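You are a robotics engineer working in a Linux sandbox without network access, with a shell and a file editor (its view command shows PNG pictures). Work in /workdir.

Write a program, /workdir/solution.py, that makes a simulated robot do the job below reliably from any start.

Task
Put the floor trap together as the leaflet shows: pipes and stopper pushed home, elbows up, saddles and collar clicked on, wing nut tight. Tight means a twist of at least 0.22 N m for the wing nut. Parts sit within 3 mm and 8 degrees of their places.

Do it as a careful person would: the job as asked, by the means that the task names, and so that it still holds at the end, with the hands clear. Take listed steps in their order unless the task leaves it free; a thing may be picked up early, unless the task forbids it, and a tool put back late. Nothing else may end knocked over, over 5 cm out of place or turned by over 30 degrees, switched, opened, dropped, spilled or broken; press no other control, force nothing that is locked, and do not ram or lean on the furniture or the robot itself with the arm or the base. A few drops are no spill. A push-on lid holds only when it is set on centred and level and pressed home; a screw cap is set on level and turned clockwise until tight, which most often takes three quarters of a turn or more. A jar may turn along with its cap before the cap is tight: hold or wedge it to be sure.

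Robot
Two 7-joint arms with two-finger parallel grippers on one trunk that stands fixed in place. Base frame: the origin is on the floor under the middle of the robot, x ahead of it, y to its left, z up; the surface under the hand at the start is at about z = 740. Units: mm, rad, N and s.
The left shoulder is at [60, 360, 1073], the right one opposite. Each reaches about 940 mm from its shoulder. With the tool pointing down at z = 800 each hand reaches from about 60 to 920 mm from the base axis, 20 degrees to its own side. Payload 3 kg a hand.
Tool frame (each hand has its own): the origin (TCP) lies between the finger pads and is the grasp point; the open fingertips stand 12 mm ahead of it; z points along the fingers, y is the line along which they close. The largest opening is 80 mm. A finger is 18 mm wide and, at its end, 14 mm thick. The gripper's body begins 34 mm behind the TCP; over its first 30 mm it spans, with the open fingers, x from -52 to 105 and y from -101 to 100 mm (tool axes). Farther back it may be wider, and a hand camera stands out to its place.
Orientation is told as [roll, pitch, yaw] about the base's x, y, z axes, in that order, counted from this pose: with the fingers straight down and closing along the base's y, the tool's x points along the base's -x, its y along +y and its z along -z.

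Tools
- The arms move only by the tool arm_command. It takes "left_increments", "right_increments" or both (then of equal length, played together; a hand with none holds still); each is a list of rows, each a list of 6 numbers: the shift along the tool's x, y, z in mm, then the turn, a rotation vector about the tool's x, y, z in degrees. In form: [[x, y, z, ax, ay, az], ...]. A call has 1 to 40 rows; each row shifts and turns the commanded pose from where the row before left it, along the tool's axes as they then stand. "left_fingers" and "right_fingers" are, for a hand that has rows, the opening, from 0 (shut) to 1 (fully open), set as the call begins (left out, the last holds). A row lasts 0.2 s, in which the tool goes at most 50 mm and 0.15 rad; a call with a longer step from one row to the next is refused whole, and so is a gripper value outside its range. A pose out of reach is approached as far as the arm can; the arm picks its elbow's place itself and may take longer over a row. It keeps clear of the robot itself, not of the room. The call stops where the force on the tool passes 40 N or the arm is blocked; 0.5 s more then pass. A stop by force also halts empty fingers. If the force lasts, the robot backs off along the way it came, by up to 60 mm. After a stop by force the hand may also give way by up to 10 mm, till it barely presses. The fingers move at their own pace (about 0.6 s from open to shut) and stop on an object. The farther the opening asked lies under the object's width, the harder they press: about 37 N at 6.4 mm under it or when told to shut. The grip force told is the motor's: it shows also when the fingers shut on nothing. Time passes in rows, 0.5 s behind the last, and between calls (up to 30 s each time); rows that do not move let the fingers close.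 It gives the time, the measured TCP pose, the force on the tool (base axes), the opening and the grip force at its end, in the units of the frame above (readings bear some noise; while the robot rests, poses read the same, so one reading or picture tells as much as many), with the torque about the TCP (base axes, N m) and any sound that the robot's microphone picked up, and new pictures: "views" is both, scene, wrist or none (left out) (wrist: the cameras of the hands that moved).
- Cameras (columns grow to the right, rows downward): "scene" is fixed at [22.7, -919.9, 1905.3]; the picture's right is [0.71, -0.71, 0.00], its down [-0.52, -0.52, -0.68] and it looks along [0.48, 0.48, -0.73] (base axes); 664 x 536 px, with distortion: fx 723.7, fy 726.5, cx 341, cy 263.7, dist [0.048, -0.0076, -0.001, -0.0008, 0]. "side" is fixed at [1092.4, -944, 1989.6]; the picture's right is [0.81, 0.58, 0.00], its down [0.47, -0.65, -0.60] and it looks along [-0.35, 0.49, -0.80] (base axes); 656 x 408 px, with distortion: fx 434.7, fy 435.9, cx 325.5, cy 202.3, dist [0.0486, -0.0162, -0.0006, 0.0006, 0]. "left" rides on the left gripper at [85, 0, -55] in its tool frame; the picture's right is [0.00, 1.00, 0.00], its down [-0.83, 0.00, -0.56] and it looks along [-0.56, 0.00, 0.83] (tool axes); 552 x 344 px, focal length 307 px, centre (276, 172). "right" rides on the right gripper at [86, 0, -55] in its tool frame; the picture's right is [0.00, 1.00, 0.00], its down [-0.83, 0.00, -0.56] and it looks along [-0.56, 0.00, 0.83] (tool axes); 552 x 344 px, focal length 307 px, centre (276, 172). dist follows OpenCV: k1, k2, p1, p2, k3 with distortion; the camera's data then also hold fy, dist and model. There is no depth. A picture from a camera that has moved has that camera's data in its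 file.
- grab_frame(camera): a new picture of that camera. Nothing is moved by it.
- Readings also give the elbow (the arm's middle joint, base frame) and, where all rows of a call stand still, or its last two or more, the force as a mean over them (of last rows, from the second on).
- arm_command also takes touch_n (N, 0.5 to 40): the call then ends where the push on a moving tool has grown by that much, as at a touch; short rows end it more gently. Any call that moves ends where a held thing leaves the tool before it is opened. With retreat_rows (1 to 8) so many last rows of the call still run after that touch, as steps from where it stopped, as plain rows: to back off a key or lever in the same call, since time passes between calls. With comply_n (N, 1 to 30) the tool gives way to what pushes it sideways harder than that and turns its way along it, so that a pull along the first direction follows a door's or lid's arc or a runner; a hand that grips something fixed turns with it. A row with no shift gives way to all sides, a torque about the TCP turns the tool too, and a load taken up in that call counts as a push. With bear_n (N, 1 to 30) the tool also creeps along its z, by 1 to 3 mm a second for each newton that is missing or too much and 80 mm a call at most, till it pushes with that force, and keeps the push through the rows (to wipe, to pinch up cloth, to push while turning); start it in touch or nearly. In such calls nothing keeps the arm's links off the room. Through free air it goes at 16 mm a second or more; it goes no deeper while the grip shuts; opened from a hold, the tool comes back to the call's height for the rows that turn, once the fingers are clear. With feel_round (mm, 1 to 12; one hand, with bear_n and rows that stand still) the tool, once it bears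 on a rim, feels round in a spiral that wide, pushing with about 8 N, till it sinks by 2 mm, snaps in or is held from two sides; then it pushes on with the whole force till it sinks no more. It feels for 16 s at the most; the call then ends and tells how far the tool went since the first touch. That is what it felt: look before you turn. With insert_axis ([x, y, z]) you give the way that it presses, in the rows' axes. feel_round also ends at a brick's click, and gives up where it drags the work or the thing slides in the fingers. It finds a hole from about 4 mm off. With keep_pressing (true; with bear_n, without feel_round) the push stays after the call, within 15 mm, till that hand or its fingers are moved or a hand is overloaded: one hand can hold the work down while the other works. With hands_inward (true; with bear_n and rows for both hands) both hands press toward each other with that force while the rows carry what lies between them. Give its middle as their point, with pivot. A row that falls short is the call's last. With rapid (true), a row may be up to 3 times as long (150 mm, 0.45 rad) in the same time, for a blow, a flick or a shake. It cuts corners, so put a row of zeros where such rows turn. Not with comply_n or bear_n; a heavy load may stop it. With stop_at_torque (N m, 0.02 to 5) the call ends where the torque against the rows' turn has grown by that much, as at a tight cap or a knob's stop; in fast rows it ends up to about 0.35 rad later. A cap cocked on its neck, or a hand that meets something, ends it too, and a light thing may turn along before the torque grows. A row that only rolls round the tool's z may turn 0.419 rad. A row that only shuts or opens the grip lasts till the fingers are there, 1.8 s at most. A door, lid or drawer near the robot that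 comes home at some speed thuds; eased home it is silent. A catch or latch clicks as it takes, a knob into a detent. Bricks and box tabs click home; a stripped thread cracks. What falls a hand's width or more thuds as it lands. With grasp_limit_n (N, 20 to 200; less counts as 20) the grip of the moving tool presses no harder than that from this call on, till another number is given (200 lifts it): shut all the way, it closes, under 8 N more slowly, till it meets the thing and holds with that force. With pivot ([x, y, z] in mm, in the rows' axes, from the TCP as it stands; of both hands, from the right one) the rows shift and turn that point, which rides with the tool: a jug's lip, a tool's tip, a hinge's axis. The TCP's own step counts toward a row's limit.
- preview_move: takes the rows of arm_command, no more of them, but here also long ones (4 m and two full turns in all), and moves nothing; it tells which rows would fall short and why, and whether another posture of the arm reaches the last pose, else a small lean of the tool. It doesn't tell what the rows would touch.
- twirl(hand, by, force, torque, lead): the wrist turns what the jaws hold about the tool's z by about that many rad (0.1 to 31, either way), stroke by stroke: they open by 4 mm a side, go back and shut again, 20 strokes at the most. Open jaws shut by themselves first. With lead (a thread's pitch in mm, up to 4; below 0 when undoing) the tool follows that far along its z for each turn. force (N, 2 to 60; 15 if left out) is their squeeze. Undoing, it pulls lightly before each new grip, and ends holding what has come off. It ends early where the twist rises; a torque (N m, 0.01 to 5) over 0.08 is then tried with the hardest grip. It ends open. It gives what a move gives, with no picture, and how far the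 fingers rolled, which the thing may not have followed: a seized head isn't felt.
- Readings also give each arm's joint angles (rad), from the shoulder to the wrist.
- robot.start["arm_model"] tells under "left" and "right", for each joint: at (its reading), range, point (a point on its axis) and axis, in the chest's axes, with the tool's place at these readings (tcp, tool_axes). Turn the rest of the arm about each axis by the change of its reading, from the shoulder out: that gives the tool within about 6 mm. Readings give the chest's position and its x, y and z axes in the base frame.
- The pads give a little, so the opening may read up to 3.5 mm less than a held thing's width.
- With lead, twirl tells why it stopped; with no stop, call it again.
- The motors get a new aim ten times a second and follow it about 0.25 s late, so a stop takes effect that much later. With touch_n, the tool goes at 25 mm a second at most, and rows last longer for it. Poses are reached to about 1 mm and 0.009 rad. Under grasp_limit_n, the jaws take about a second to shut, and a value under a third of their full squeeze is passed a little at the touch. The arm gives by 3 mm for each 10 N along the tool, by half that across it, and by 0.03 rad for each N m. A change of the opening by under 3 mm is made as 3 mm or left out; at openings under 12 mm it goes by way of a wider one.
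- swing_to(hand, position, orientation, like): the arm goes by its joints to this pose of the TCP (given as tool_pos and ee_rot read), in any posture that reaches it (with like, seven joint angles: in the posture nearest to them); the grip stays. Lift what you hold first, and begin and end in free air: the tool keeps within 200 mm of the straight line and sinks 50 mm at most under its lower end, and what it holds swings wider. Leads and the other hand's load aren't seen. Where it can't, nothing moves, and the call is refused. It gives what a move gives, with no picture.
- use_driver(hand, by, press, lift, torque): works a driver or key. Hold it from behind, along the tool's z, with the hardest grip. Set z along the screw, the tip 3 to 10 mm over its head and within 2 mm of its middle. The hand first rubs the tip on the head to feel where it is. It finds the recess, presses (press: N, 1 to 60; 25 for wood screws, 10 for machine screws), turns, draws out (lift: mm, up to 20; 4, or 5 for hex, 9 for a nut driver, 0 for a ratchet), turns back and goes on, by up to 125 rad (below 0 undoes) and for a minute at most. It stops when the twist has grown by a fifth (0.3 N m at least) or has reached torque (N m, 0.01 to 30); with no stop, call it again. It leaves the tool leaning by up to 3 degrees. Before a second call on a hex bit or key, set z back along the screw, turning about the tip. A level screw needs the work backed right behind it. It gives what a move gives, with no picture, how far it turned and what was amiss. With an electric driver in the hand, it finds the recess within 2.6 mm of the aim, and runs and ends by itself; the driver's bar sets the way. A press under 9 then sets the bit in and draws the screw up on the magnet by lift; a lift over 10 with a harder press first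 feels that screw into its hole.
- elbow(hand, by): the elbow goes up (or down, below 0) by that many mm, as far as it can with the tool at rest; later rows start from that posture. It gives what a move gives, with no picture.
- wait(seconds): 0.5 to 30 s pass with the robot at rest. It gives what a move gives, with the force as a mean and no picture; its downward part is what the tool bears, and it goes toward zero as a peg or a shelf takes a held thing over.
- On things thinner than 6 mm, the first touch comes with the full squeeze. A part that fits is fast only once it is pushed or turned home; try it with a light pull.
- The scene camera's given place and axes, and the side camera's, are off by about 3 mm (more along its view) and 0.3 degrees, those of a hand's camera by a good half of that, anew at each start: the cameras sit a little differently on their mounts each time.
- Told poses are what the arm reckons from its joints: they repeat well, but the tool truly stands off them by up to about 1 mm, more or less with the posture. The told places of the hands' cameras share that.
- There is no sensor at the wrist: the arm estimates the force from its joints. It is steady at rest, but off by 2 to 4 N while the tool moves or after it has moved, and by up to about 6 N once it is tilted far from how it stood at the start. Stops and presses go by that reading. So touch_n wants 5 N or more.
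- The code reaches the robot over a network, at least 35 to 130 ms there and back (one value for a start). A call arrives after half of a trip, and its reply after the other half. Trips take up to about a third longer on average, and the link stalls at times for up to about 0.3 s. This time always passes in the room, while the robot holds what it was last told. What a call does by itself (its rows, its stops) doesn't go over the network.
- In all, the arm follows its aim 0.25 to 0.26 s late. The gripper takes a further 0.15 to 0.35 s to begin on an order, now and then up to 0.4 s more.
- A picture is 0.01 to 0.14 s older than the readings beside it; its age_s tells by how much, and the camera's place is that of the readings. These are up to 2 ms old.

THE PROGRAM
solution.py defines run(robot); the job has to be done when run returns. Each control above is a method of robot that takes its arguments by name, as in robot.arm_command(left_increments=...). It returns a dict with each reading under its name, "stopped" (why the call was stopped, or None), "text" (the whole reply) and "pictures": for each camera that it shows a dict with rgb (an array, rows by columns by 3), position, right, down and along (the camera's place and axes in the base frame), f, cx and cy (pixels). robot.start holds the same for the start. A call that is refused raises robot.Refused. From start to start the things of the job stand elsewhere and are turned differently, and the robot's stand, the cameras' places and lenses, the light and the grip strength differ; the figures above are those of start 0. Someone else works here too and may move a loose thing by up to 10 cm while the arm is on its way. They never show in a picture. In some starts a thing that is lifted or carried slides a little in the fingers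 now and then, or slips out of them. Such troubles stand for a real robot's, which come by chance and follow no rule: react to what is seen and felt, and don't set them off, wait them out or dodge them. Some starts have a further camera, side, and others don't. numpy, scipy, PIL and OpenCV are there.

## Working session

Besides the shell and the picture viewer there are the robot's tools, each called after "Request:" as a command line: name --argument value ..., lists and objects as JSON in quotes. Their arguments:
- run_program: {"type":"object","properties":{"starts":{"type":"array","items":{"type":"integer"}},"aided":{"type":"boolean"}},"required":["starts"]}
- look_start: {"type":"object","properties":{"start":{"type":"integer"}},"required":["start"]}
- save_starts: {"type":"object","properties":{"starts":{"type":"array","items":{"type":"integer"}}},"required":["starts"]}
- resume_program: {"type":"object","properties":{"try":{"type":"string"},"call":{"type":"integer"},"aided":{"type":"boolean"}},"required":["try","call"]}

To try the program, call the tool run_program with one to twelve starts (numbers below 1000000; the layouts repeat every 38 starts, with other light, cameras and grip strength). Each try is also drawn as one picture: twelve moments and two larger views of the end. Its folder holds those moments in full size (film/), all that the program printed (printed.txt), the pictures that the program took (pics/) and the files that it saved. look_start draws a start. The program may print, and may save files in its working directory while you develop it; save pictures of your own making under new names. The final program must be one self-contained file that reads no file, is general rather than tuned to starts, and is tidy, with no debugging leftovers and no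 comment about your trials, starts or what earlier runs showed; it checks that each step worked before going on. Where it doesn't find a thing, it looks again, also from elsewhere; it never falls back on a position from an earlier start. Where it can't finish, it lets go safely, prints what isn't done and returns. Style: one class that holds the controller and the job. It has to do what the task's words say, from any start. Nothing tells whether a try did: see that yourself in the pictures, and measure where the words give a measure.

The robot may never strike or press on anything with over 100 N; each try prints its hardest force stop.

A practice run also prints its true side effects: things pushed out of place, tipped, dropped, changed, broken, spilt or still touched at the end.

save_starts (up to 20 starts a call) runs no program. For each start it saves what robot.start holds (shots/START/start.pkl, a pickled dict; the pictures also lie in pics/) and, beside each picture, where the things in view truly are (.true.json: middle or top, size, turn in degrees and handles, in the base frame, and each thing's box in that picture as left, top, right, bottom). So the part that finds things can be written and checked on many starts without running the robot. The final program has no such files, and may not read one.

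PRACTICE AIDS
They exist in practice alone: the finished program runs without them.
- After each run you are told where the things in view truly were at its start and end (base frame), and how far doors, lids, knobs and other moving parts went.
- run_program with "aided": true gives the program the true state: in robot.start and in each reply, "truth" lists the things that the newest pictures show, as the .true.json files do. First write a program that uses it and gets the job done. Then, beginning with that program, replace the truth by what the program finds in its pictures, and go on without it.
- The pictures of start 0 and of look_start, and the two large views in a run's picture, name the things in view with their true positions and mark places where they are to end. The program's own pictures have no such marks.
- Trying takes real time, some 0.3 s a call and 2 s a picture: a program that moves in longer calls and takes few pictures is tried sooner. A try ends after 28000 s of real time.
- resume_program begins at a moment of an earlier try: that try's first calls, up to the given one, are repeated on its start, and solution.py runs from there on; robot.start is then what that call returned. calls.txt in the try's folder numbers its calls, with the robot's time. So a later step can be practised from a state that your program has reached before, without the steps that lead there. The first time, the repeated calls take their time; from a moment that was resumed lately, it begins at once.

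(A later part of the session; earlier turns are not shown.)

```bash
cd /workdir; cat src/p5_find.py src/p6_plan.py
```

```text
# ---------------------------------------------------------------- finding things by their colours

CELL, LAYER, CORNER, CELLS = 4.0, 6.0, np.array([380.0, -780.0]), (190, 390)  # the grid over the table
SPOTS = lattice(*(a + CELL * np.arange(n) for a, n in zip(CORNER, CELLS)), [TABLE]).reshape(*CELLS, 3)
COLOURS = {  # against the table's wood: the ranges of greyness, redness and brightness
    "pale": ((0.19, 0.55), (-1, 0.0), (-0.9, 9)), "grey": ((0.15, 0.55), (-1, 0.0), (-9, 0.45)),
    "black": ((0.13, 0.55), (-1, 0.02), (-9, -0.25)), "blue": ((0.47, 9), (-1, 0.0), (-9, 9)),
    "red": ((-9, 9), (0.25, 9), (-9, 9)), "brass": ((-9, -0.2), (-1, 0.3), (-9, 9)),
    "brown": ((-0.04, 0.17), (0.022, 0.2), (-9, 0.2)),
}


def tones(rgb):
    red, green, blue = np.moveaxis(np.log(rgb), -1, 0)
    return np.stack([blue - red, red - green, (red + green + blue) / 3], -1)


def wood_tones(views):
    """The tones of the table, which fills most of these views."""
    grid = lattice(np.arange(500, 950, 8.0), np.arange(-600, 600, 8.0), [TABLE])
    pixels = [(view, *project(view, grid)) for view in views]
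    found = np.vstack([tones(sample(view.rgb, at[inside][None])[0]) for view, at, _, inside in pixels if inside.any()])
    return np.median(found[found[:, 0] < np.percentile(found[:, 0], 55)], 0)


def likeness(view, colour):
    """For each pixel, from 0 to 1, how much it looks like the colour."""
    if colour not in view.likeness:
        low, high = np.transpose(COLOURS[colour])
        tone = tones(view.rgb) - view.wood
        inside = np.minimum(tone - low, high - tone) / [0.1, 0.05, 0.4]
        view.likeness[colour] = np.clip(0.5 + inside.min(-1), 0, 1).astype(np.float32)
    return view.likeness[colour]


def uncovered(view, solids):
    """A picture that is 0 where the fingers or these solids show, and 1 elsewhere."""
    mask = np.ones(view.rgb.shape[:2], np.float32)
    for solid in (*view.fingers, *solids):
        pixels, depth, inside = project(view, outline([solid], view.pose[:3, 3], 8)[0])
        if inside.any():
            hull = cv2.convexHull(pixels[depth > 20].round().astype(np.int32))
            cv2.fillConvexPoly(mask, hull, 0)
    return cv2.erode(mask, np.ones((3, 3)))


def colour_volume(views, colour, known, layers):
    """For the cells of each layer over the table: what share of the views that see them show the colour there."""
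    sums = np.zeros((layers, *CELLS, 2), np.float32)
    for view in views:
        free = uncovered(view, known)
        image = np.dstack([likeness(view, colour) * free, free])
        lens = np.array([[view.f, 0, view.centre[0]], [0, view.f, view.centre[1]], [0, 0, 1]]) @ inverse(view.pose)[:3]
        for k in range(layers):
            plane = lens @ [[0, CELL, CORNER[0]], [CELL, 0, CORNER[1]], [0, 0, TABLE + (k + 0.5) * LAYER], [0, 0, 1]]
            depth = plane[2, 0] * np.arange(CELLS[1]) + plane[2, 1] * np.arange(CELLS[0])[:, None] + plane[2, 2]
            layer = cv2.warpPerspective(image, plane, CELLS[::-1], flags=cv2.INTER_LINEAR | cv2.WARP_INVERSE_MAP)
            sums[k] += layer * np.where(depth > 20, (300 / np.maximum(depth, 200)) ** 2, 0).astype(np.float32)[..., None]
    return sums[..., 0] / (sums[..., 1] + 0.25)


def stencil(solids, count=70):
    """Points inside a resting model and points just around it, low enough to lie within the layers."""
    edges = outline(solids, 1000 * Z, 10)[0]
    low, high = edges.min(0) - [14, 14, 0], np.minimum(edges.max(0) + [14, 14, 0], [999, 999, 83])
    points = np.random.default_rng(0).uniform(np.maximum(low, [-999, -999, 0]), high, (12000, 3))
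    gaps = distance(solids, points)
    return points[gaps < 0.5][:count], points[(gaps > 5) & (gaps < 13)][:count]


def guesses(kind, resting, volume, floor, allowed, count):
    """The poses at which the kind's shape best fills its colour's volume; the floor tells the surface's layer."""
    inside, around = stencil(placed(kind.solids, resting))
    points = np.vstack([inside, around])
    weights = np.r_[np.full(len(inside), 1 / len(inside)), np.full(len(around), -0.7 / len(around))].astype(np.float32)
    yaws = kind.yaws
    padded, scores = np.pad(volume, ((0, 0), (70, 70), (70, 70))), np.zeros((len(yaws), *CELLS), np.float32)
    for level in np.unique(floor[allowed]):
        rows, columns = np.nonzero(allowed & (floor == level))
        a, b, c, d = rows.min(), rows.max() + 1, columns.min(), columns.max() + 1
        for yaw, score in zip(yaws, scores):
            cells = (apply(turn(Z, yaw), points) / [CELL, CELL, LAYER] + [70.5, 70.5, level]).astype(int)
            total = sum(w * padded[k, a + i:b + i, c + j:d + j] for w, (i, j, k) in zip(weights, cells))
            np.copyto(score[a:b, c:d], total, where=(allowed & (floor == level))[a:b, c:d])
    found = []
    for _ in range(count):
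        k, i, j = np.unravel_index(scores.argmax(), scores.shape)
        if scores[k, i, j] > 0.05:
            found.append((scores[k, i, j], shift(*(CORNER + CELL * np.array([i, j])), TABLE + floor[i, j] * LAYER)
                          @ turn(Z, yaws[k]) @ resting))
        scores[np.arange(k - 2, k + 3) % len(yaws), max(i - 4, 0):i + 5, max(j - 4, 0):j + 5] = 0
    return found


def contrast(solids, colour, views, others):
    """How much more of the colour the views show just inside the model's outline than just outside it."""
    gains = [np.zeros(1)]
    for view in views:
        edges = visible_edges(view, solids, others)
        if (rim := edges.rim).any():
            steps = edges.normals[rim, None] * edges.slack[rim, None, None] * np.array([-2.6, 2.6])[:, None]
            gains.append(sample(likeness(view, colour), edges.pixels[rim, None] + steps) @ [1, -1])
    return np.concatenate(gains).mean()


def best_views(views, point, others, count):
    """The views that show a point nearest and unhidden."""
    def rank(view):
        eye, (pixel, depth, inside) = view.pose[:3, 3], project(view, point)
        hidden = first_hit([*view.fingers, *others], eye, (point - eye)[None])[0] < 0.9
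        return depth * (1 + (np.abs(pixel - view.centre) / view.centre).max() ** 4) + 1e3 * hidden + 1e4 * (not inside)

    return sorted(views, key=rank)[:count]


def middle_of(kind, pose):
    return apply(pose, (kind.points.min(0) + kind.points.max(0)) / 2)


def settle(kind, pose, views, others, leeway, rounds=3):
    """Fits a thing that rests on a level surface, and rates the fit."""
    middle = middle_of(kind, pose)
    spin = 140 * leeway / max(50.0, norm(np.ptp(kind.points, axis=0))) * (len(kind.yaws) > 1)
    ends = [middle] if kind.pinches else [middle + side * kind.points[:, 1].max() * pose[:3, 1] for side in (-0.9, 0.9)]
    views = [view for end in ends for view in best_views(views, np.minimum(end, (np.inf, np.inf, TABLE + 50)), others, 4)]
    found = fit(kind.solids, pose, shift(*middle), [leeway, leeway, 0, 0, 0, spin], views, others, rounds)
    found.score = found.quality + 0.5 * contrast(placed(kind.solids, found.pose), kind.colour, views, others)
    return found


def refine(kind, pose, views, others):
    """The best of the fits that start from a pose, with a part turned about its middle, or a large thing moved sideways."""
    middle = shift(*middle_of(kind, pose))
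    if kind.pinches:
        tries, leeway = [middle @ turn(Z, yaw) @ inverse(middle) @ pose for yaw in kind.yaws if yaw % 45 == 0], 3
    else:
        tries, leeway = [pose @ shift(y=y) for y in range(-120, 121, 24)], 6
    best = max((settle(kind, pose, views, others, leeway, 2) for pose in tries), key=lambda found: found.score)
    return settle(kind, best.pose, views, others, 1.5)


def overlap(kind, pose, solids):
    """The share of a model's outline that lies within these solids."""
    return np.mean(distance(solids, apply(pose, kind.points)) < -0.5)


def search(kind, views, known, floor, allowed, count):
    """The best rated places, apart from each other, where things of a kind rest; no more than count."""
    volume = colour_volume(views, kind.colour, known, 16)
    tries = [guess for resting in kind.rests for guess in guesses(kind, resting, volume, floor, allowed, 3 + 4 * count)]
    tries = [pose for _, pose in sorted(tries, key=lambda guess: -guess[0])[:5 + 5 * count]]
    leeway = 4 if kind.pinches else 15
    fits = []
    for _ in range(2):
        fits = sorted(fits + [settle(kind, pose, views, known, leeway, 2) for pose in tries], key=lambda found: -found.score)
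        tries = [found.pose for found in fits[:1 + 2 * count]]
    places, taken = [], list(known)
    for found in fits:
        apart = all(norm(middle_of(kind, found.pose) - middle_of(kind, other.pose)) > 36 for other in places)
        if len(places) < count and apart and overlap(kind, found.pose, taken) < 0.03:
            places.append(refine(kind, found.pose, views, known))
            taken += placed(kind.solids, places[-1].pose)
    for view in views:
        view.likeness.clear()
    return places


# ---------------------------------------------------------------- room for the hand

FINE, ORIGIN, EXTENT = 2.0, np.array([350.0, -780.0]), (400, 780)  # the grid of the height maps
WIDENINGS = np.r_[2, 4:77:6]  # how far each height map spreads what stands on the table
HEADROOM = np.array([1, 3, 8, 12, 18])  # the margins over the first of them


def relief(solids):
    """Height maps of the table with these solids on it, one for each widening."""
    heights = np.full(EXTENT, TABLE, np.float32)
    for solid in solids:
        eye = solid.at[:3, 3] + 1e5 * Z
        rim = (outline([solid], eye, 10)[0][:, :2] - ORIGIN) / FINE
        (a, c), (b, d) = np.clip([rim.min(0) - 2, rim.max(0) + 4], 0, EXTENT).astype(int)
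        rays = lattice(ORIGIN[0] + FINE * np.arange(a, b), ORIGIN[1] + FINE * np.arange(c, d), [TABLE]) - eye
        tops = eye[2] + rays[:, 2] * first_hit([solid], eye, rays, -0.5) - 0.5
        heights[a:b, c:d] = np.maximum(heights[a:b, c:d], tops.reshape(b - a, d - c))
    maps = [heights]
    for step in np.diff(WIDENINGS, prepend=0) / FINE:
        disc = np.hypot(*np.ogrid[-step:step + 1, -step:step + 1]) < step + 0.3
        maps.append(cv2.dilate(maps[-1], disc.astype(np.uint8)))
    return np.stack(maps[1:])


def cells_under(points):
    return np.moveaxis(np.clip((points[..., :2] - ORIGIN) / FINE + 0.5, 0, np.subtract(EXTENT, 1)).astype(np.int32), -1, 0)


def headroom(ground, points, margins):
    return points[..., 2] - ground[(margins, *cells_under(points))] - HEADROOM[margins]


def crowding(ground, points, margins):
    """A cost for each row of points: endless where one is within its margin, and growing with those within the next."""
    near = np.sum(headroom(ground, points, margins + 1) < 0, -1)
    return np.where(headroom(ground, points, margins).min(-1) < 0, np.inf, np.log1p(near) / 3)


def crust(low, high, spacing=12):
    """Points all over the faces of a box."""
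    points = lattice(*(np.linspace(a, b, 2 + int((b - a) / spacing)) for a, b in zip(low, high)))
    return points[np.any(np.isclose(points, low) | np.isclose(points, high), 1)]


def body_points():
    """The gripper's body, the box on its back, the camera and its stalk."""
    body = crust((-17, -101, -100), (17, 101, -34))
    body[:, 0] *= np.interp(body[:, 2], (-100, -34), (1.8, 1))
    return np.vstack([body, crust((-52, -18, -80), (-30, 18, -44)), crust((72, -13, -82), (108, 13, -47)),
                      np.linspace((25, 0, -88), (75, 0, -64), 5)])


BODY, FINGERS = body_points(), outline(finger_solids(2), -1000 * Z, 6)[0]


def finger_points(width):
    return FINGERS + np.multiply.outer(np.asarray(width) / 2 - 1, np.sign(FINGERS) * Y)


def hand_points(tools, *widths):
    """Points on the hand, with its fingers at each of these widths, and the margin that each needs."""
    points = np.concatenate([np.broadcast_to(BODY, (len(tools), *BODY.shape)), *map(finger_points, widths)], 1)
    return points @ tools[:, :3, :3].transpose(0, 2, 1) + tools[:, None, :3, 3], 1 * (np.arange(points.shape[1]) < len(BODY))


def arm_balls(chain, joints):
    """The middles and radii of balls that fill the last link, the wrist and the forearm."""
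    tools, points, axes = forward(chain, joints)
    elbow, wrist, inward = points[:, 3], points[:, 5], -axes[:, 5] * np.sign(chain.points[0, 1])
    middles = [tools[:, :3] @ (0, y, z, 1) for y, z in ((-62, -128), (0, -135), (0, -165), (0, -200), (0, -245))]
    middles += [wrist + inward * out + (elbow - wrist) * back for out, back in
                ((-10, 0), (30, 0), (70, 0), (70, 0.1), (62, 0.2), (50, 0.3), (32, 0.42), (10, 0.55))]
    return np.stack(middles, 1), np.array([26] + [45] * 4 + [56] * 8)


def arm_room(ground, middles, radii):
    """How far the nearest of each row of balls is from what stands on the table."""
    above = np.maximum(middles[..., 2] - ground[(slice(None), *cells_under(middles))], 0)
    return (np.hypot(above, np.r_[0, WIDENINGS[:-1]][:, None, None]).min(0) - radii).min(-1)


# ---------------------------------------------------------------- choosing grips and ways

SWERVES = lattice((0, 6, -6, 12, -12, 19, -19), (0, 0.5, -0.5, 1, -1))  # degrees askew, and shares of the spare opening


def grips_of(kind):
    """The tool's poses, in the part's frame, at which shut fingers meet the part at one of its pinches alone."""
    if kind.grips is None:
        grips = [Record(**vars(p), tool=p.frame @ turn(Y, lean) @ DOWN @ turn(Z, flip) @ shift(z=-PAD))
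                 for p in kind.pinches for lean in range(0, 360, 5 if kind.slides else 10) for flip in (0, 180)]
        grips = [g for g in grips if distance(kind.solids, apply(g.tool, finger_points(g.width))).min() > -0.8]
        for grip in grips:
            seen = apply(inverse(grip.tool @ CAMERA), kind.points)
            grip.cost += 1 - np.mean(np.all(np.abs(seen[:, :2]) < seen[:, 2:] * (0.9, 0.56), 1))
        kind.grips = Record(**{name: np.array([getattr(g, name) for g in grips]) for name in ("tool", "width", "opening", "cost")})
    return kind.grips


def leaning(tools):
    return np.degrees(np.arccos(np.clip(-tools[..., 2, 2], -1, 1)))


def own_costs(kind, pose):
    """For each grip, the cost of the hand's lean and of its passing the part itself, straight down or up."""
    key = tuple(pose[2, :3].round(2) + 0.0)
    if key not in kind.postures:
        grips, raised = grips_of(kind), shift(*([700, 0, 1000] - pose[:3, 3])) @ pose
        tools = raised @ grips.tool
        costs = crowding(relief(placed(kind.solids, raised)), *hand_points(tools, grips.opening))
        kind.postures[key] = np.where(leaning(tools) < 85, 0.3 * costs + (leaning(tools) / 30) ** 2, np.inf)
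    return kind.postures[key]


def tool_costs(chain, tools, ground, *widths):
    """For each of the tool's poses, the cost of how near the arm comes to its limits and to the things."""
    costs = np.full(len(tools), np.inf)
    near = np.flatnonzero(norm(tools[:, :3] @ (0, 0, -207, 1) - chain.points[0]) < 815)
    for part in np.array_split(near, 1 + len(near) // 500):
        costs[part] = crowding(ground, *hand_points(tools[part], *(width[part] for width in widths)))
    free = np.flatnonzero(np.isfinite(costs))
    for part in np.array_split(free, 1 + len(free) // 1000) if len(free) else ():
        joints, reached = postures(chain, tools[part])
        strain = np.interp(joints[:, 3], (0.58, 0.7, 0.95), (8, 0.75, 0)) + 0.2 * joints[:, 4] ** 2
        room = arm_room(ground, *arm_balls(chain, joints))
        costs[part] += np.where(reached & (room > 1), strain + np.interp(room, (1, 8, 16), (15, 2, 0)), np.inf)
    return costs


def holding_costs(chain, kind, poses, wanted, ground):
    """The cost of holding a part at each of these poses (rows) by each of the wanted grips (columns)."""
    grips = grips_of(kind)
    costs = np.where(wanted, [own_costs(kind, pose) for pose in poses], np.inf)
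    row, column = np.nonzero(np.isfinite(costs))
    costs[row, column] += tool_costs(chain, poses[row] @ grips.tool[column], ground, grips.opening[column], grips.width[column])
    return costs


def cheapest(costs, count=24):
    return np.isfinite(costs) & (np.argsort(np.argsort(costs)) < count)


def swerved(tools, openings, swerve):
    """The tool's poses and openings, askew and off centre. The shutting fingers draw a light part into line."""
    offsets = swerve[1] * (80 - openings) / 2
    turned = turn(Z, swerve[0]) @ tools
    turned[..., 3] += (tools - turned) @ (0, 0, PAD, 1) + turned[..., 1] * offsets[..., None]
    return turned, openings + 2 * np.abs(offsets)


def taking_costs(chains, kind, pose, ground):
    """The cost of taking a part where it rests, for each swerve, arm and grip; swerves count only where they are needed."""
    grips, own = grips_of(kind), own_costs(kind, pose)
    costs = np.full((len(SWERVES), len(chains), len(own)), np.inf)
    costs[0] = [holding_costs(chain, kind, pose[None], True, ground)[0] for chain in chains]
    if kind.slides and costs.min() > 5:
        ground, able = np.maximum(ground, relief(placed(kind.solids, pose))), np.isfinite(own)
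        for row, swerve in zip(costs[1:], SWERVES[1:]):
            tools, openings = swerved(pose @ grips.tool[able], grips.opening[able], swerve)
            extra = own[able] + abs(swerve[0]) / 4 + (openings - grips.opening[able]) / 12
            row[:, able] = [tool_costs(chain, tools, ground, openings) + extra for chain in chains]
    return costs + grips.cost


def seating_costs(chains, goal, ground):
    """The cost of bringing a part home, for each arm, seat and grip."""
    grips, entries = grips_of(goal.kind), shift(*-goal.way * (goal.depth + 8)) @ goal.seats
    level = leaning(goal.seats[:, None] @ grips.tool) <= goal.lean
    seats = [holding_costs(chain, goal.kind, goal.seats, level, ground) for chain in chains]
    entries = [holding_costs(chain, goal.kind, entries, np.isfinite(costs), ground) for chain, costs in zip(chains, seats)]
    return np.maximum(seats, entries) + np.c_[goal.costs] + grips.cost


def best_leg(takes, gives, ends, last):
    """The cheapest arm, grip and end to bring a part to."""
    totals = takes.min(0)[:, None] + gives
    arm, end, grip = np.unravel_index(totals.argmin(), totals.shape)
    return Record(cost=totals[arm, end, grip], arm=arm, grip=grip, swerve=SWERVES[takes[:, arm, grip].argmin()],
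                  end=ends[end], last=last)


def detour(chains, kind, takes, gives, stops, ground):
    """The first leg of the cheapest way home by way of one or more of the stops."""
    grips = grips_of(kind)
    rests = np.array([shift(700, 0, TABLE) @ resting for resting in kind.rests[bool(kind.holder):]])
    bare = crowding(relief([]), *hand_points((rests[:, None] @ grips.tool).reshape(-1, 4, 4), np.tile(grips.opening, len(rests))))
    handy = cheapest(np.sum(bare.reshape(len(rests), -1) + [own_costs(kind, pose) for pose in rests], 0) + grips.cost)
    holds = np.array([holding_costs(chain, kind, stops, cheapest(take) | cheapest(give) | handy, ground)
                      for chain, take, give in zip(chains, takes.min(0), gives)]) + 2
    for _ in range(3):
        onward = np.c_[(holds + gives[:, None]).min((0, 2))]
        gives = np.minimum(gives, (holds + onward).min(1) + grips.cost)
    return best_leg(takes, holds + onward, stops, False)


def free_stops(kind, trap, ground, count=14):
    """Poses, spread over the bench, at which a part can be set down clear of all else, on the board or beside it."""
    lies = [turn(Z, yaw) @ resting for resting in kind.rests[bool(kind.holder):] for yaw in range(0, 360, 30)]
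    if not lies:
        return []
    lies = np.array([shift(*-middle_of(kind, lie)[:2]) @ lie for lie in lies])
    shadows = np.array([apply(lie, kind.points[::3]) * (1, 1, 0) for lie in lies])
    spots = lattice(np.arange(460, 860, 20.0), np.arange(-600, 601, 20.0), [TABLE])
    spots = spots[inset(BENCH, trap, spots) > 65]
    edges = np.array([inset(KINDS["trap"].solids[0], trap, shadows + spot) for spot in spots])
    raised = inset(KINDS["trap"].solids[0], trap, spots) > 0
    spots[:, 2] += BOARD * raised
    fits = np.where(raised[:, None], edges.min(2) > 3, edges.max(2) < -15)
    fits &= [headroom(ground, shadows + spot, 2).min(1) > -HEADROOM[2] - 1 for spot in spots]
    around = np.minimum(spots[:, 2] - ground[(slice(None), *cells_under(spots))], 0).mean(0)
    merit, stops = fits.mean(1) + around / 50 - spots[:, 0] / 500, []
    for _ in range(count):
        best = np.argmax(np.where(fits.any(1), merit, -np.inf))
        stops += list(shift(*spots[best]) @ lies[fits[best]])
        fits[norm(spots - spots[best]) < 90] = False
    return np.array(stops)
```

```bash
cd /workdir; head -270 src/p7_job.py
```

```text
# ---------------------------------------------------------------- the controller and the job

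HOVER = 100.0  # how far over a grip the hand looks at the part
FOUND = 0.45  # the least score of a thing that counts as seen
SURVEY = [(540, 420, 1080, 0, 18), (720, 480, 1070, 0, 15), (720, 500, 1060, -90, 10), (690, 250, 1060, 75, 10),
          (720, 130, 1070, 0, 15), (540, 120, 1080, 0, 18)]  # x, y, z, yaw and pitch of the left hand; the right mirrors it


class Setback(Exception):
    """A move went wrong in a way that a new look and another try may mend."""


class FloorTrap:
    """Finds the trap and its parts with the hands' cameras and puts them together in the leaflet's order."""

    def __init__(self, robot):
        self.robot, self.readings = robot, dict(robot.start)
        self.arms = [Record(hand=hand, side=side, chain=arm_chain(robot.start, hand), bias=np.eye(4), pads=np.eye(4),
                            mount=np.zeros(6), wood=None, held=None, grip=None, width=0.0, parked=False)
                     for hand, side in (("right", -1), ("left", 1))]
        self.chains = [arm.chain for arm in self.arms]
        for arm in self.arms:
            arm.aim = self.told(arm)
        self.trap, self.goals, self.last = None, leaflet_steps(), None
        self.fixed, self.things = [box(420, 1100, -700, 700, 0, TABLE + 200)], []
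        self.ground = relief(self.fixed)

    # ------------------------------------------------------------ readings and plain moves

    def reading(self, arm, name):
        return np.array(self.readings[f"{arm.hand}_{name}"])

    def told(self, arm):
        pose = shift(*self.reading(arm, "tool_pos"))
        pose[:3, :3] = Rotation.from_euler("xyz", self.reading(arm, "ee_rot")).as_matrix()
        return pose @ DOWN

    def tool(self, arm):
        """Where the fingers truly are."""
        return arm.bias @ self.told(arm) @ arm.pads

    def aimed(self, arm):
        """Where the fingers are told to be."""
        return arm.bias @ arm.aim @ arm.pads

    def heard(self):
        return any(line.startswith("heard") and ("snap" in line or "click" in line) for line in self.readings["text"].split("\n"))

    def command(self, arm, name, **arguments):
        """Makes one call; tells whether it ran to its end."""
        self.readings.update(getattr(self.robot, name)(**arguments))
        arm.parked = False
        whole = not self.readings["stopped"] and "out of reach" not in self.readings["text"]
        if not whole:
            arm.aim = self.told(arm)
        if arm.held and self.reading(arm, "gripper_width") < max(2.0, 0.5 * arm.width):
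            thing, arm.held = arm.held, None
            thing.pose, thing.lost = self.tool(arm) @ inverse(arm.grip), True
            raise Setback(f"the {thing.name} slipped out of the fingers")
        return whole

    def move(self, arm, *poses, pace=40.0, spin=8.0, **options):
        """Leads the fingers straight from pose to pose, by so many mm and degrees a row; tells whether they got there."""
        rows = []
        for pose in poses:
            start = arm.aim
            whole = difference(start, inverse(arm.bias) @ pose @ inverse(arm.pads))
            count = int(np.ceil(max(norm(whole[:3]) / pace, norm(whole[3:]) / spin, 1)))
            for share in np.arange(1, count + 1) / count:
                row = difference(arm.aim, start @ nudge(share * whole))
                rows.append([*row[:3].round(1).tolist(), *row[3:].round(2).tolist()])
                arm.aim = arm.aim @ nudge(rows[-1])
        return all(self.command(arm, "arm_command", **{f"{arm.hand}_increments": rows[k:k + 40]}, **options)
                   for k in range(0, len(rows), 40))

    def glide(self, arm, *poses, **options):
        """A move that nothing should be in the way of."""
        if not self.move(arm, *poses, **options):
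            raise Setback(f"the {arm.hand} hand did not get through")

    def fingers(self, arm, opening):
        rows = {f"{arm.hand}_increments": [[0.0] * 6] * 4, f"{arm.hand}_fingers": float(opening) / 80}
        self.command(arm, "arm_command", **rows)

    def lift(self, arm, height):
        self.glide(arm, shift(z=height) @ self.aimed(arm), pace=20)

    def descend(self, arm, pose):
        """Takes the hand sideways till it is over a pose, and then gently down to it."""
        self.glide(arm, shift(z=max(0, self.aimed(arm)[2, 3] - pose[2, 3])) @ pose, pose, pace=5, touch_n=12)

    def release(self, arm, opening):
        """Takes the strain off the part and lets go of it."""
        thing, arm.held = arm.held, None
        thing.pose = self.tool(arm) @ inverse(arm.grip)
        self.move(arm, self.tool(arm))
        self.fingers(arm, opening)

    def travel(self, arm, target):
        for other in self.arms:
            if other is not arm:
                self.park(other)
        self.cruise(arm, target)

    def cruise(self, arm, target):
        """Takes the hand up, over all that is known along a way that its joints can follow, and down to a pose."""
        arm.aim = self.told(arm)
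        start, shares = self.tool(arm), np.linspace(0, 1, 18)
        posture = postures(arm.chain, [target])[0][0]
        joints = np.linspace(self.reading(arm, "joint angles"), posture, len(shares))
        tools = forward(arm.chain, joints)[0]
        misses = np.linspace(difference(tools[0], start), difference(tools[-1], target), len(shares))
        tools = tools @ np.array([nudge(miss) for miss in misses])
        points = hand_points(tools, np.full(len(tools), self.reading(arm, "gripper_width")))[0]
        if arm.held:
            points = np.concatenate([points, [apply(tool @ inverse(arm.grip), arm.held.kind.points) for tool in tools]], 1)
        balls, radii = arm_balls(arm.chain, joints)
        room = np.min([headroom(self.ground, points, 4).min(1) - 8, points[..., 2].min(1) - TABLE - 60,
                       (balls[..., 2] - radii - self.ground[(-2, *cells_under(balls))]).min(1) - 10], 0)
        needed = np.pad(np.maximum(tools[:, 2, 3] - room, np.interp(shares, (0, 1), (start[2, 3], target[2, 3]))), 1, "edge")
        tools[:, 2, 3] = np.minimum(np.maximum.accumulate(needed)[2:], np.maximum.accumulate(needed[::-1])[:1:-1])
        self.glide(arm, *tools)
        self.straighten(arm)
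        self.glide(arm, target, pace=25)

    def straighten(self, arm):
        """Brings the elbow to where the planner takes it to be."""
        joints, reached = postures(arm.chain, [arm.aim])
        if reached[0] and np.abs(joints[0] - self.reading(arm, "joint angles")).max() > 0.2:
            angles = Rotation.from_matrix((arm.aim @ DOWN)[:3, :3]).as_euler("xyz")
            try:
                self.command(arm, "swing_to", hand=arm.hand, position=arm.aim[:3, 3].tolist(), orientation=angles.tolist(),
                             like=joints[0].tolist())
            except self.robot.Refused:
                pass

    def park(self, arm):
        if not arm.parked:
            self.cruise(arm, shift(380, 500 * arm.side, 1090) @ DOWN)
            arm.parked = True

    # ------------------------------------------------------------ looking

    def look(self, arm):
        picture = self.robot.grab_frame(camera=arm.hand)["pictures"][arm.hand]
        view = make_view(picture, self.tool(arm), self.reading(arm, "gripper_width"))
        view.pose, view.wood = arm.bias @ view.told @ nudge(arm.mount), arm.wood
        return view

    def looks(self, arm, tools):
        """Pictures from those of these poses that the hand gets to."""
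        views = []
        for tool, reached in zip(tools, postures(arm.chain, tools)[1]):
            try:
                if reached:
                    self.travel(arm, tool)
                    views.append(self.look(arm))
            except Setback:
                continue
        return views

    def overview(self, arm, offset=0.0):
        return self.looks(arm, [shift(x + offset, arm.side * (y + offset), z) @ turn(Z, arm.side * yaw + offset) @ turn(Y, pitch) @ DOWN
                                for x, y, z, yaw, pitch in SURVEY])

    def circle(self, arm, point, away, yaws):
        """Pictures of a point from several sides, each with the hand as upright as its reach allows."""
        outward = unit(np.cross(point - arm.chain.points[0], Z))
        tools = []
        for yaw in yaws:
            tries = [turn(outward, lean) @ turn(Z, arm.side * yaw) @ DOWN for lean in (0, 15, 30, 45)]
            tries = np.array([shift(*(point - apply(tool @ CAMERA, away * Z))) @ tool for tool in tries])
            costs = tool_costs(arm.chain, tries, self.ground + 25, np.full(len(tries), 80.0))
            tools += [tool for tool, cost in zip(tries, costs) if cost < 4][:1]
        return self.looks(arm, tools) if tools else []

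    def solids(self, *without):
        return [s for t in self.things if not t.lost and all(t is not w for w in without) for s in placed(t.kind.solids, t.pose)]

    def scenery(self, *without):
        """What may hide a part: the trap without its board, and the other things."""
        return placed(KINDS["trap"].solids[1:], self.trap) + self.solids(*without)

    def map_without(self, *things):
        self.ground = relief(self.fixed + self.solids(*things))
        return self.ground

    def find_trap(self):
        """Finds the trap and, by looking at it from all round, how each camera and each hand truly sits."""
        for arm in self.arms:
            self.park(arm)
        views = {arm.hand: [] for arm in self.arms}
        for offset in (0, 30, -30):
            for arm in self.arms:
                views[arm.hand] += self.overview(arm, offset)
                self.park(arm)
                arm.wood = wood_tones(views[arm.hand])
                for view in views[arm.hand]:
                    view.wood = arm.wood
            found = search(KINDS["trap"], sum(views.values(), []), [], np.zeros(CELLS, int), np.ones(CELLS, bool), 1)
            if found and found[0].score > 0.22:
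                break
        else:
            raise Setback("the trap is nowhere to be seen")
        rough = found[0].pose
        self.ground = relief([box(-200, 200, -600, 600, 0, 80, rough), box(-60, 60, -60, 60, 0, 170, rough),
                              box(200, 470, -330, 380, 0, 255, rough @ shift(90))])
        for arm in self.arms:
            views[arm.hand] += self.circle(arm, apply(rough, 50 * Z), 290, (70, 20, -35, -90, -135, -180))
            arm.mount, seen = calibrate(views[arm.hand], rough)
            self.park(arm)
            arm.pads = pad_offset(views[arm.hand])
            self.trap = shift(z=TABLE + BOARD - seen[2, 3]) @ seen if self.trap is None else self.trap
            arm.bias = self.trap @ inverse(seen)
            for view in views[arm.hand]:
                view.pose, view.fingers = arm.bias @ view.pose, placed(view.fingers, arm.bias)
        self.fixed = placed(KINDS["trap"].solids, self.trap)
        for goal in self.goals:
            goal.seats, goal.way = self.trap @ goal.seats, self.trap[:3, :3] @ goal.way
        return sum(views.values(), [])

    def find_lost(self, views, allowed=True):
        """Searches these views for each thing whose place is not known."""
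        floor = round(BOARD / LAYER) * (inset(KINDS["trap"].solids[0], self.trap, SPOTS) > 0)
        allowed = allowed & (inset(BENCH, self.trap, SPOTS) > 0)
        for kind in KINDS.values():
            lost = [thing for thing in self.things if thing.kind is kind and thing.lost]
            if lost:
                for thing, found in zip(lost, search(kind, views, self.scenery(), floor, allowed, len(lost))):
                    if found.score > FOUND:
                        thing.pose, thing.lost = found.pose, False

    def take_stock(self):
        views = self.find_trap()
        self.things = [Record(name=name, kind=kind, pose=None, lost=True, loose=bool(kind.pinches), judged=None)
                       for name, kind in KINDS.items() if name != "trap" for _ in range(kind.count)]
        self.find_lost(views)
        for thing in self.things:
            if not thing.lost and np.allclose(thing.pose[2], (shift(z=TABLE) @ thing.kind.rests[0])[2]):
                self.fixed += placed(thing.kind.holder, thing.pose @ inverse(thing.kind.rests[0]))
        if self.things[0].lost:
            self.fixed.append(box(290, 470, -330, 380, 0, 255, self.trap))

    def find_again(self):
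        """Looks for what is lost: first around where it was, then all over the bench."""
        for thing in self.things:
            if thing.loose and thing.lost and thing.pose is not None:
                self.map_without()
                point = middle_of(thing.kind, thing.pose) * (1, 1, 0) + (0, 0, TABLE)
                arm = self.arms[int(point[1] > 0)]
                self.fingers(arm, 80)
                self.find_lost(self.circle(arm, point, 330, (60, -20, -100, -170)), norm(SPOTS - point) < 220)
        for offset in (30, -30):
            if any(thing.loose and thing.lost for thing in self.things):
                self.map_without()
                self.find_lost([view for arm in self.arms for view in self.overview(arm, offset)])

    # ------------------------------------------------------------ handling

    def take(self, thing, leg):
        """Looks at a part from over its grip, twice on the way down, and takes it."""
        arm, grips, planned = self.arms[leg.arm], grips_of(thing.kind), thing.pose
        grip, others = grips.tool[leg.grip], self.scenery(thing)
        self.map_without()
        tool, opening = swerved(thing.pose @ grip, grips.opening[leg.grip], leg.swerve)
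        self.fingers(arm, opening)
        self.travel(arm, shift(z=HOVER) @ tool)
        for height in (40, 0):
```

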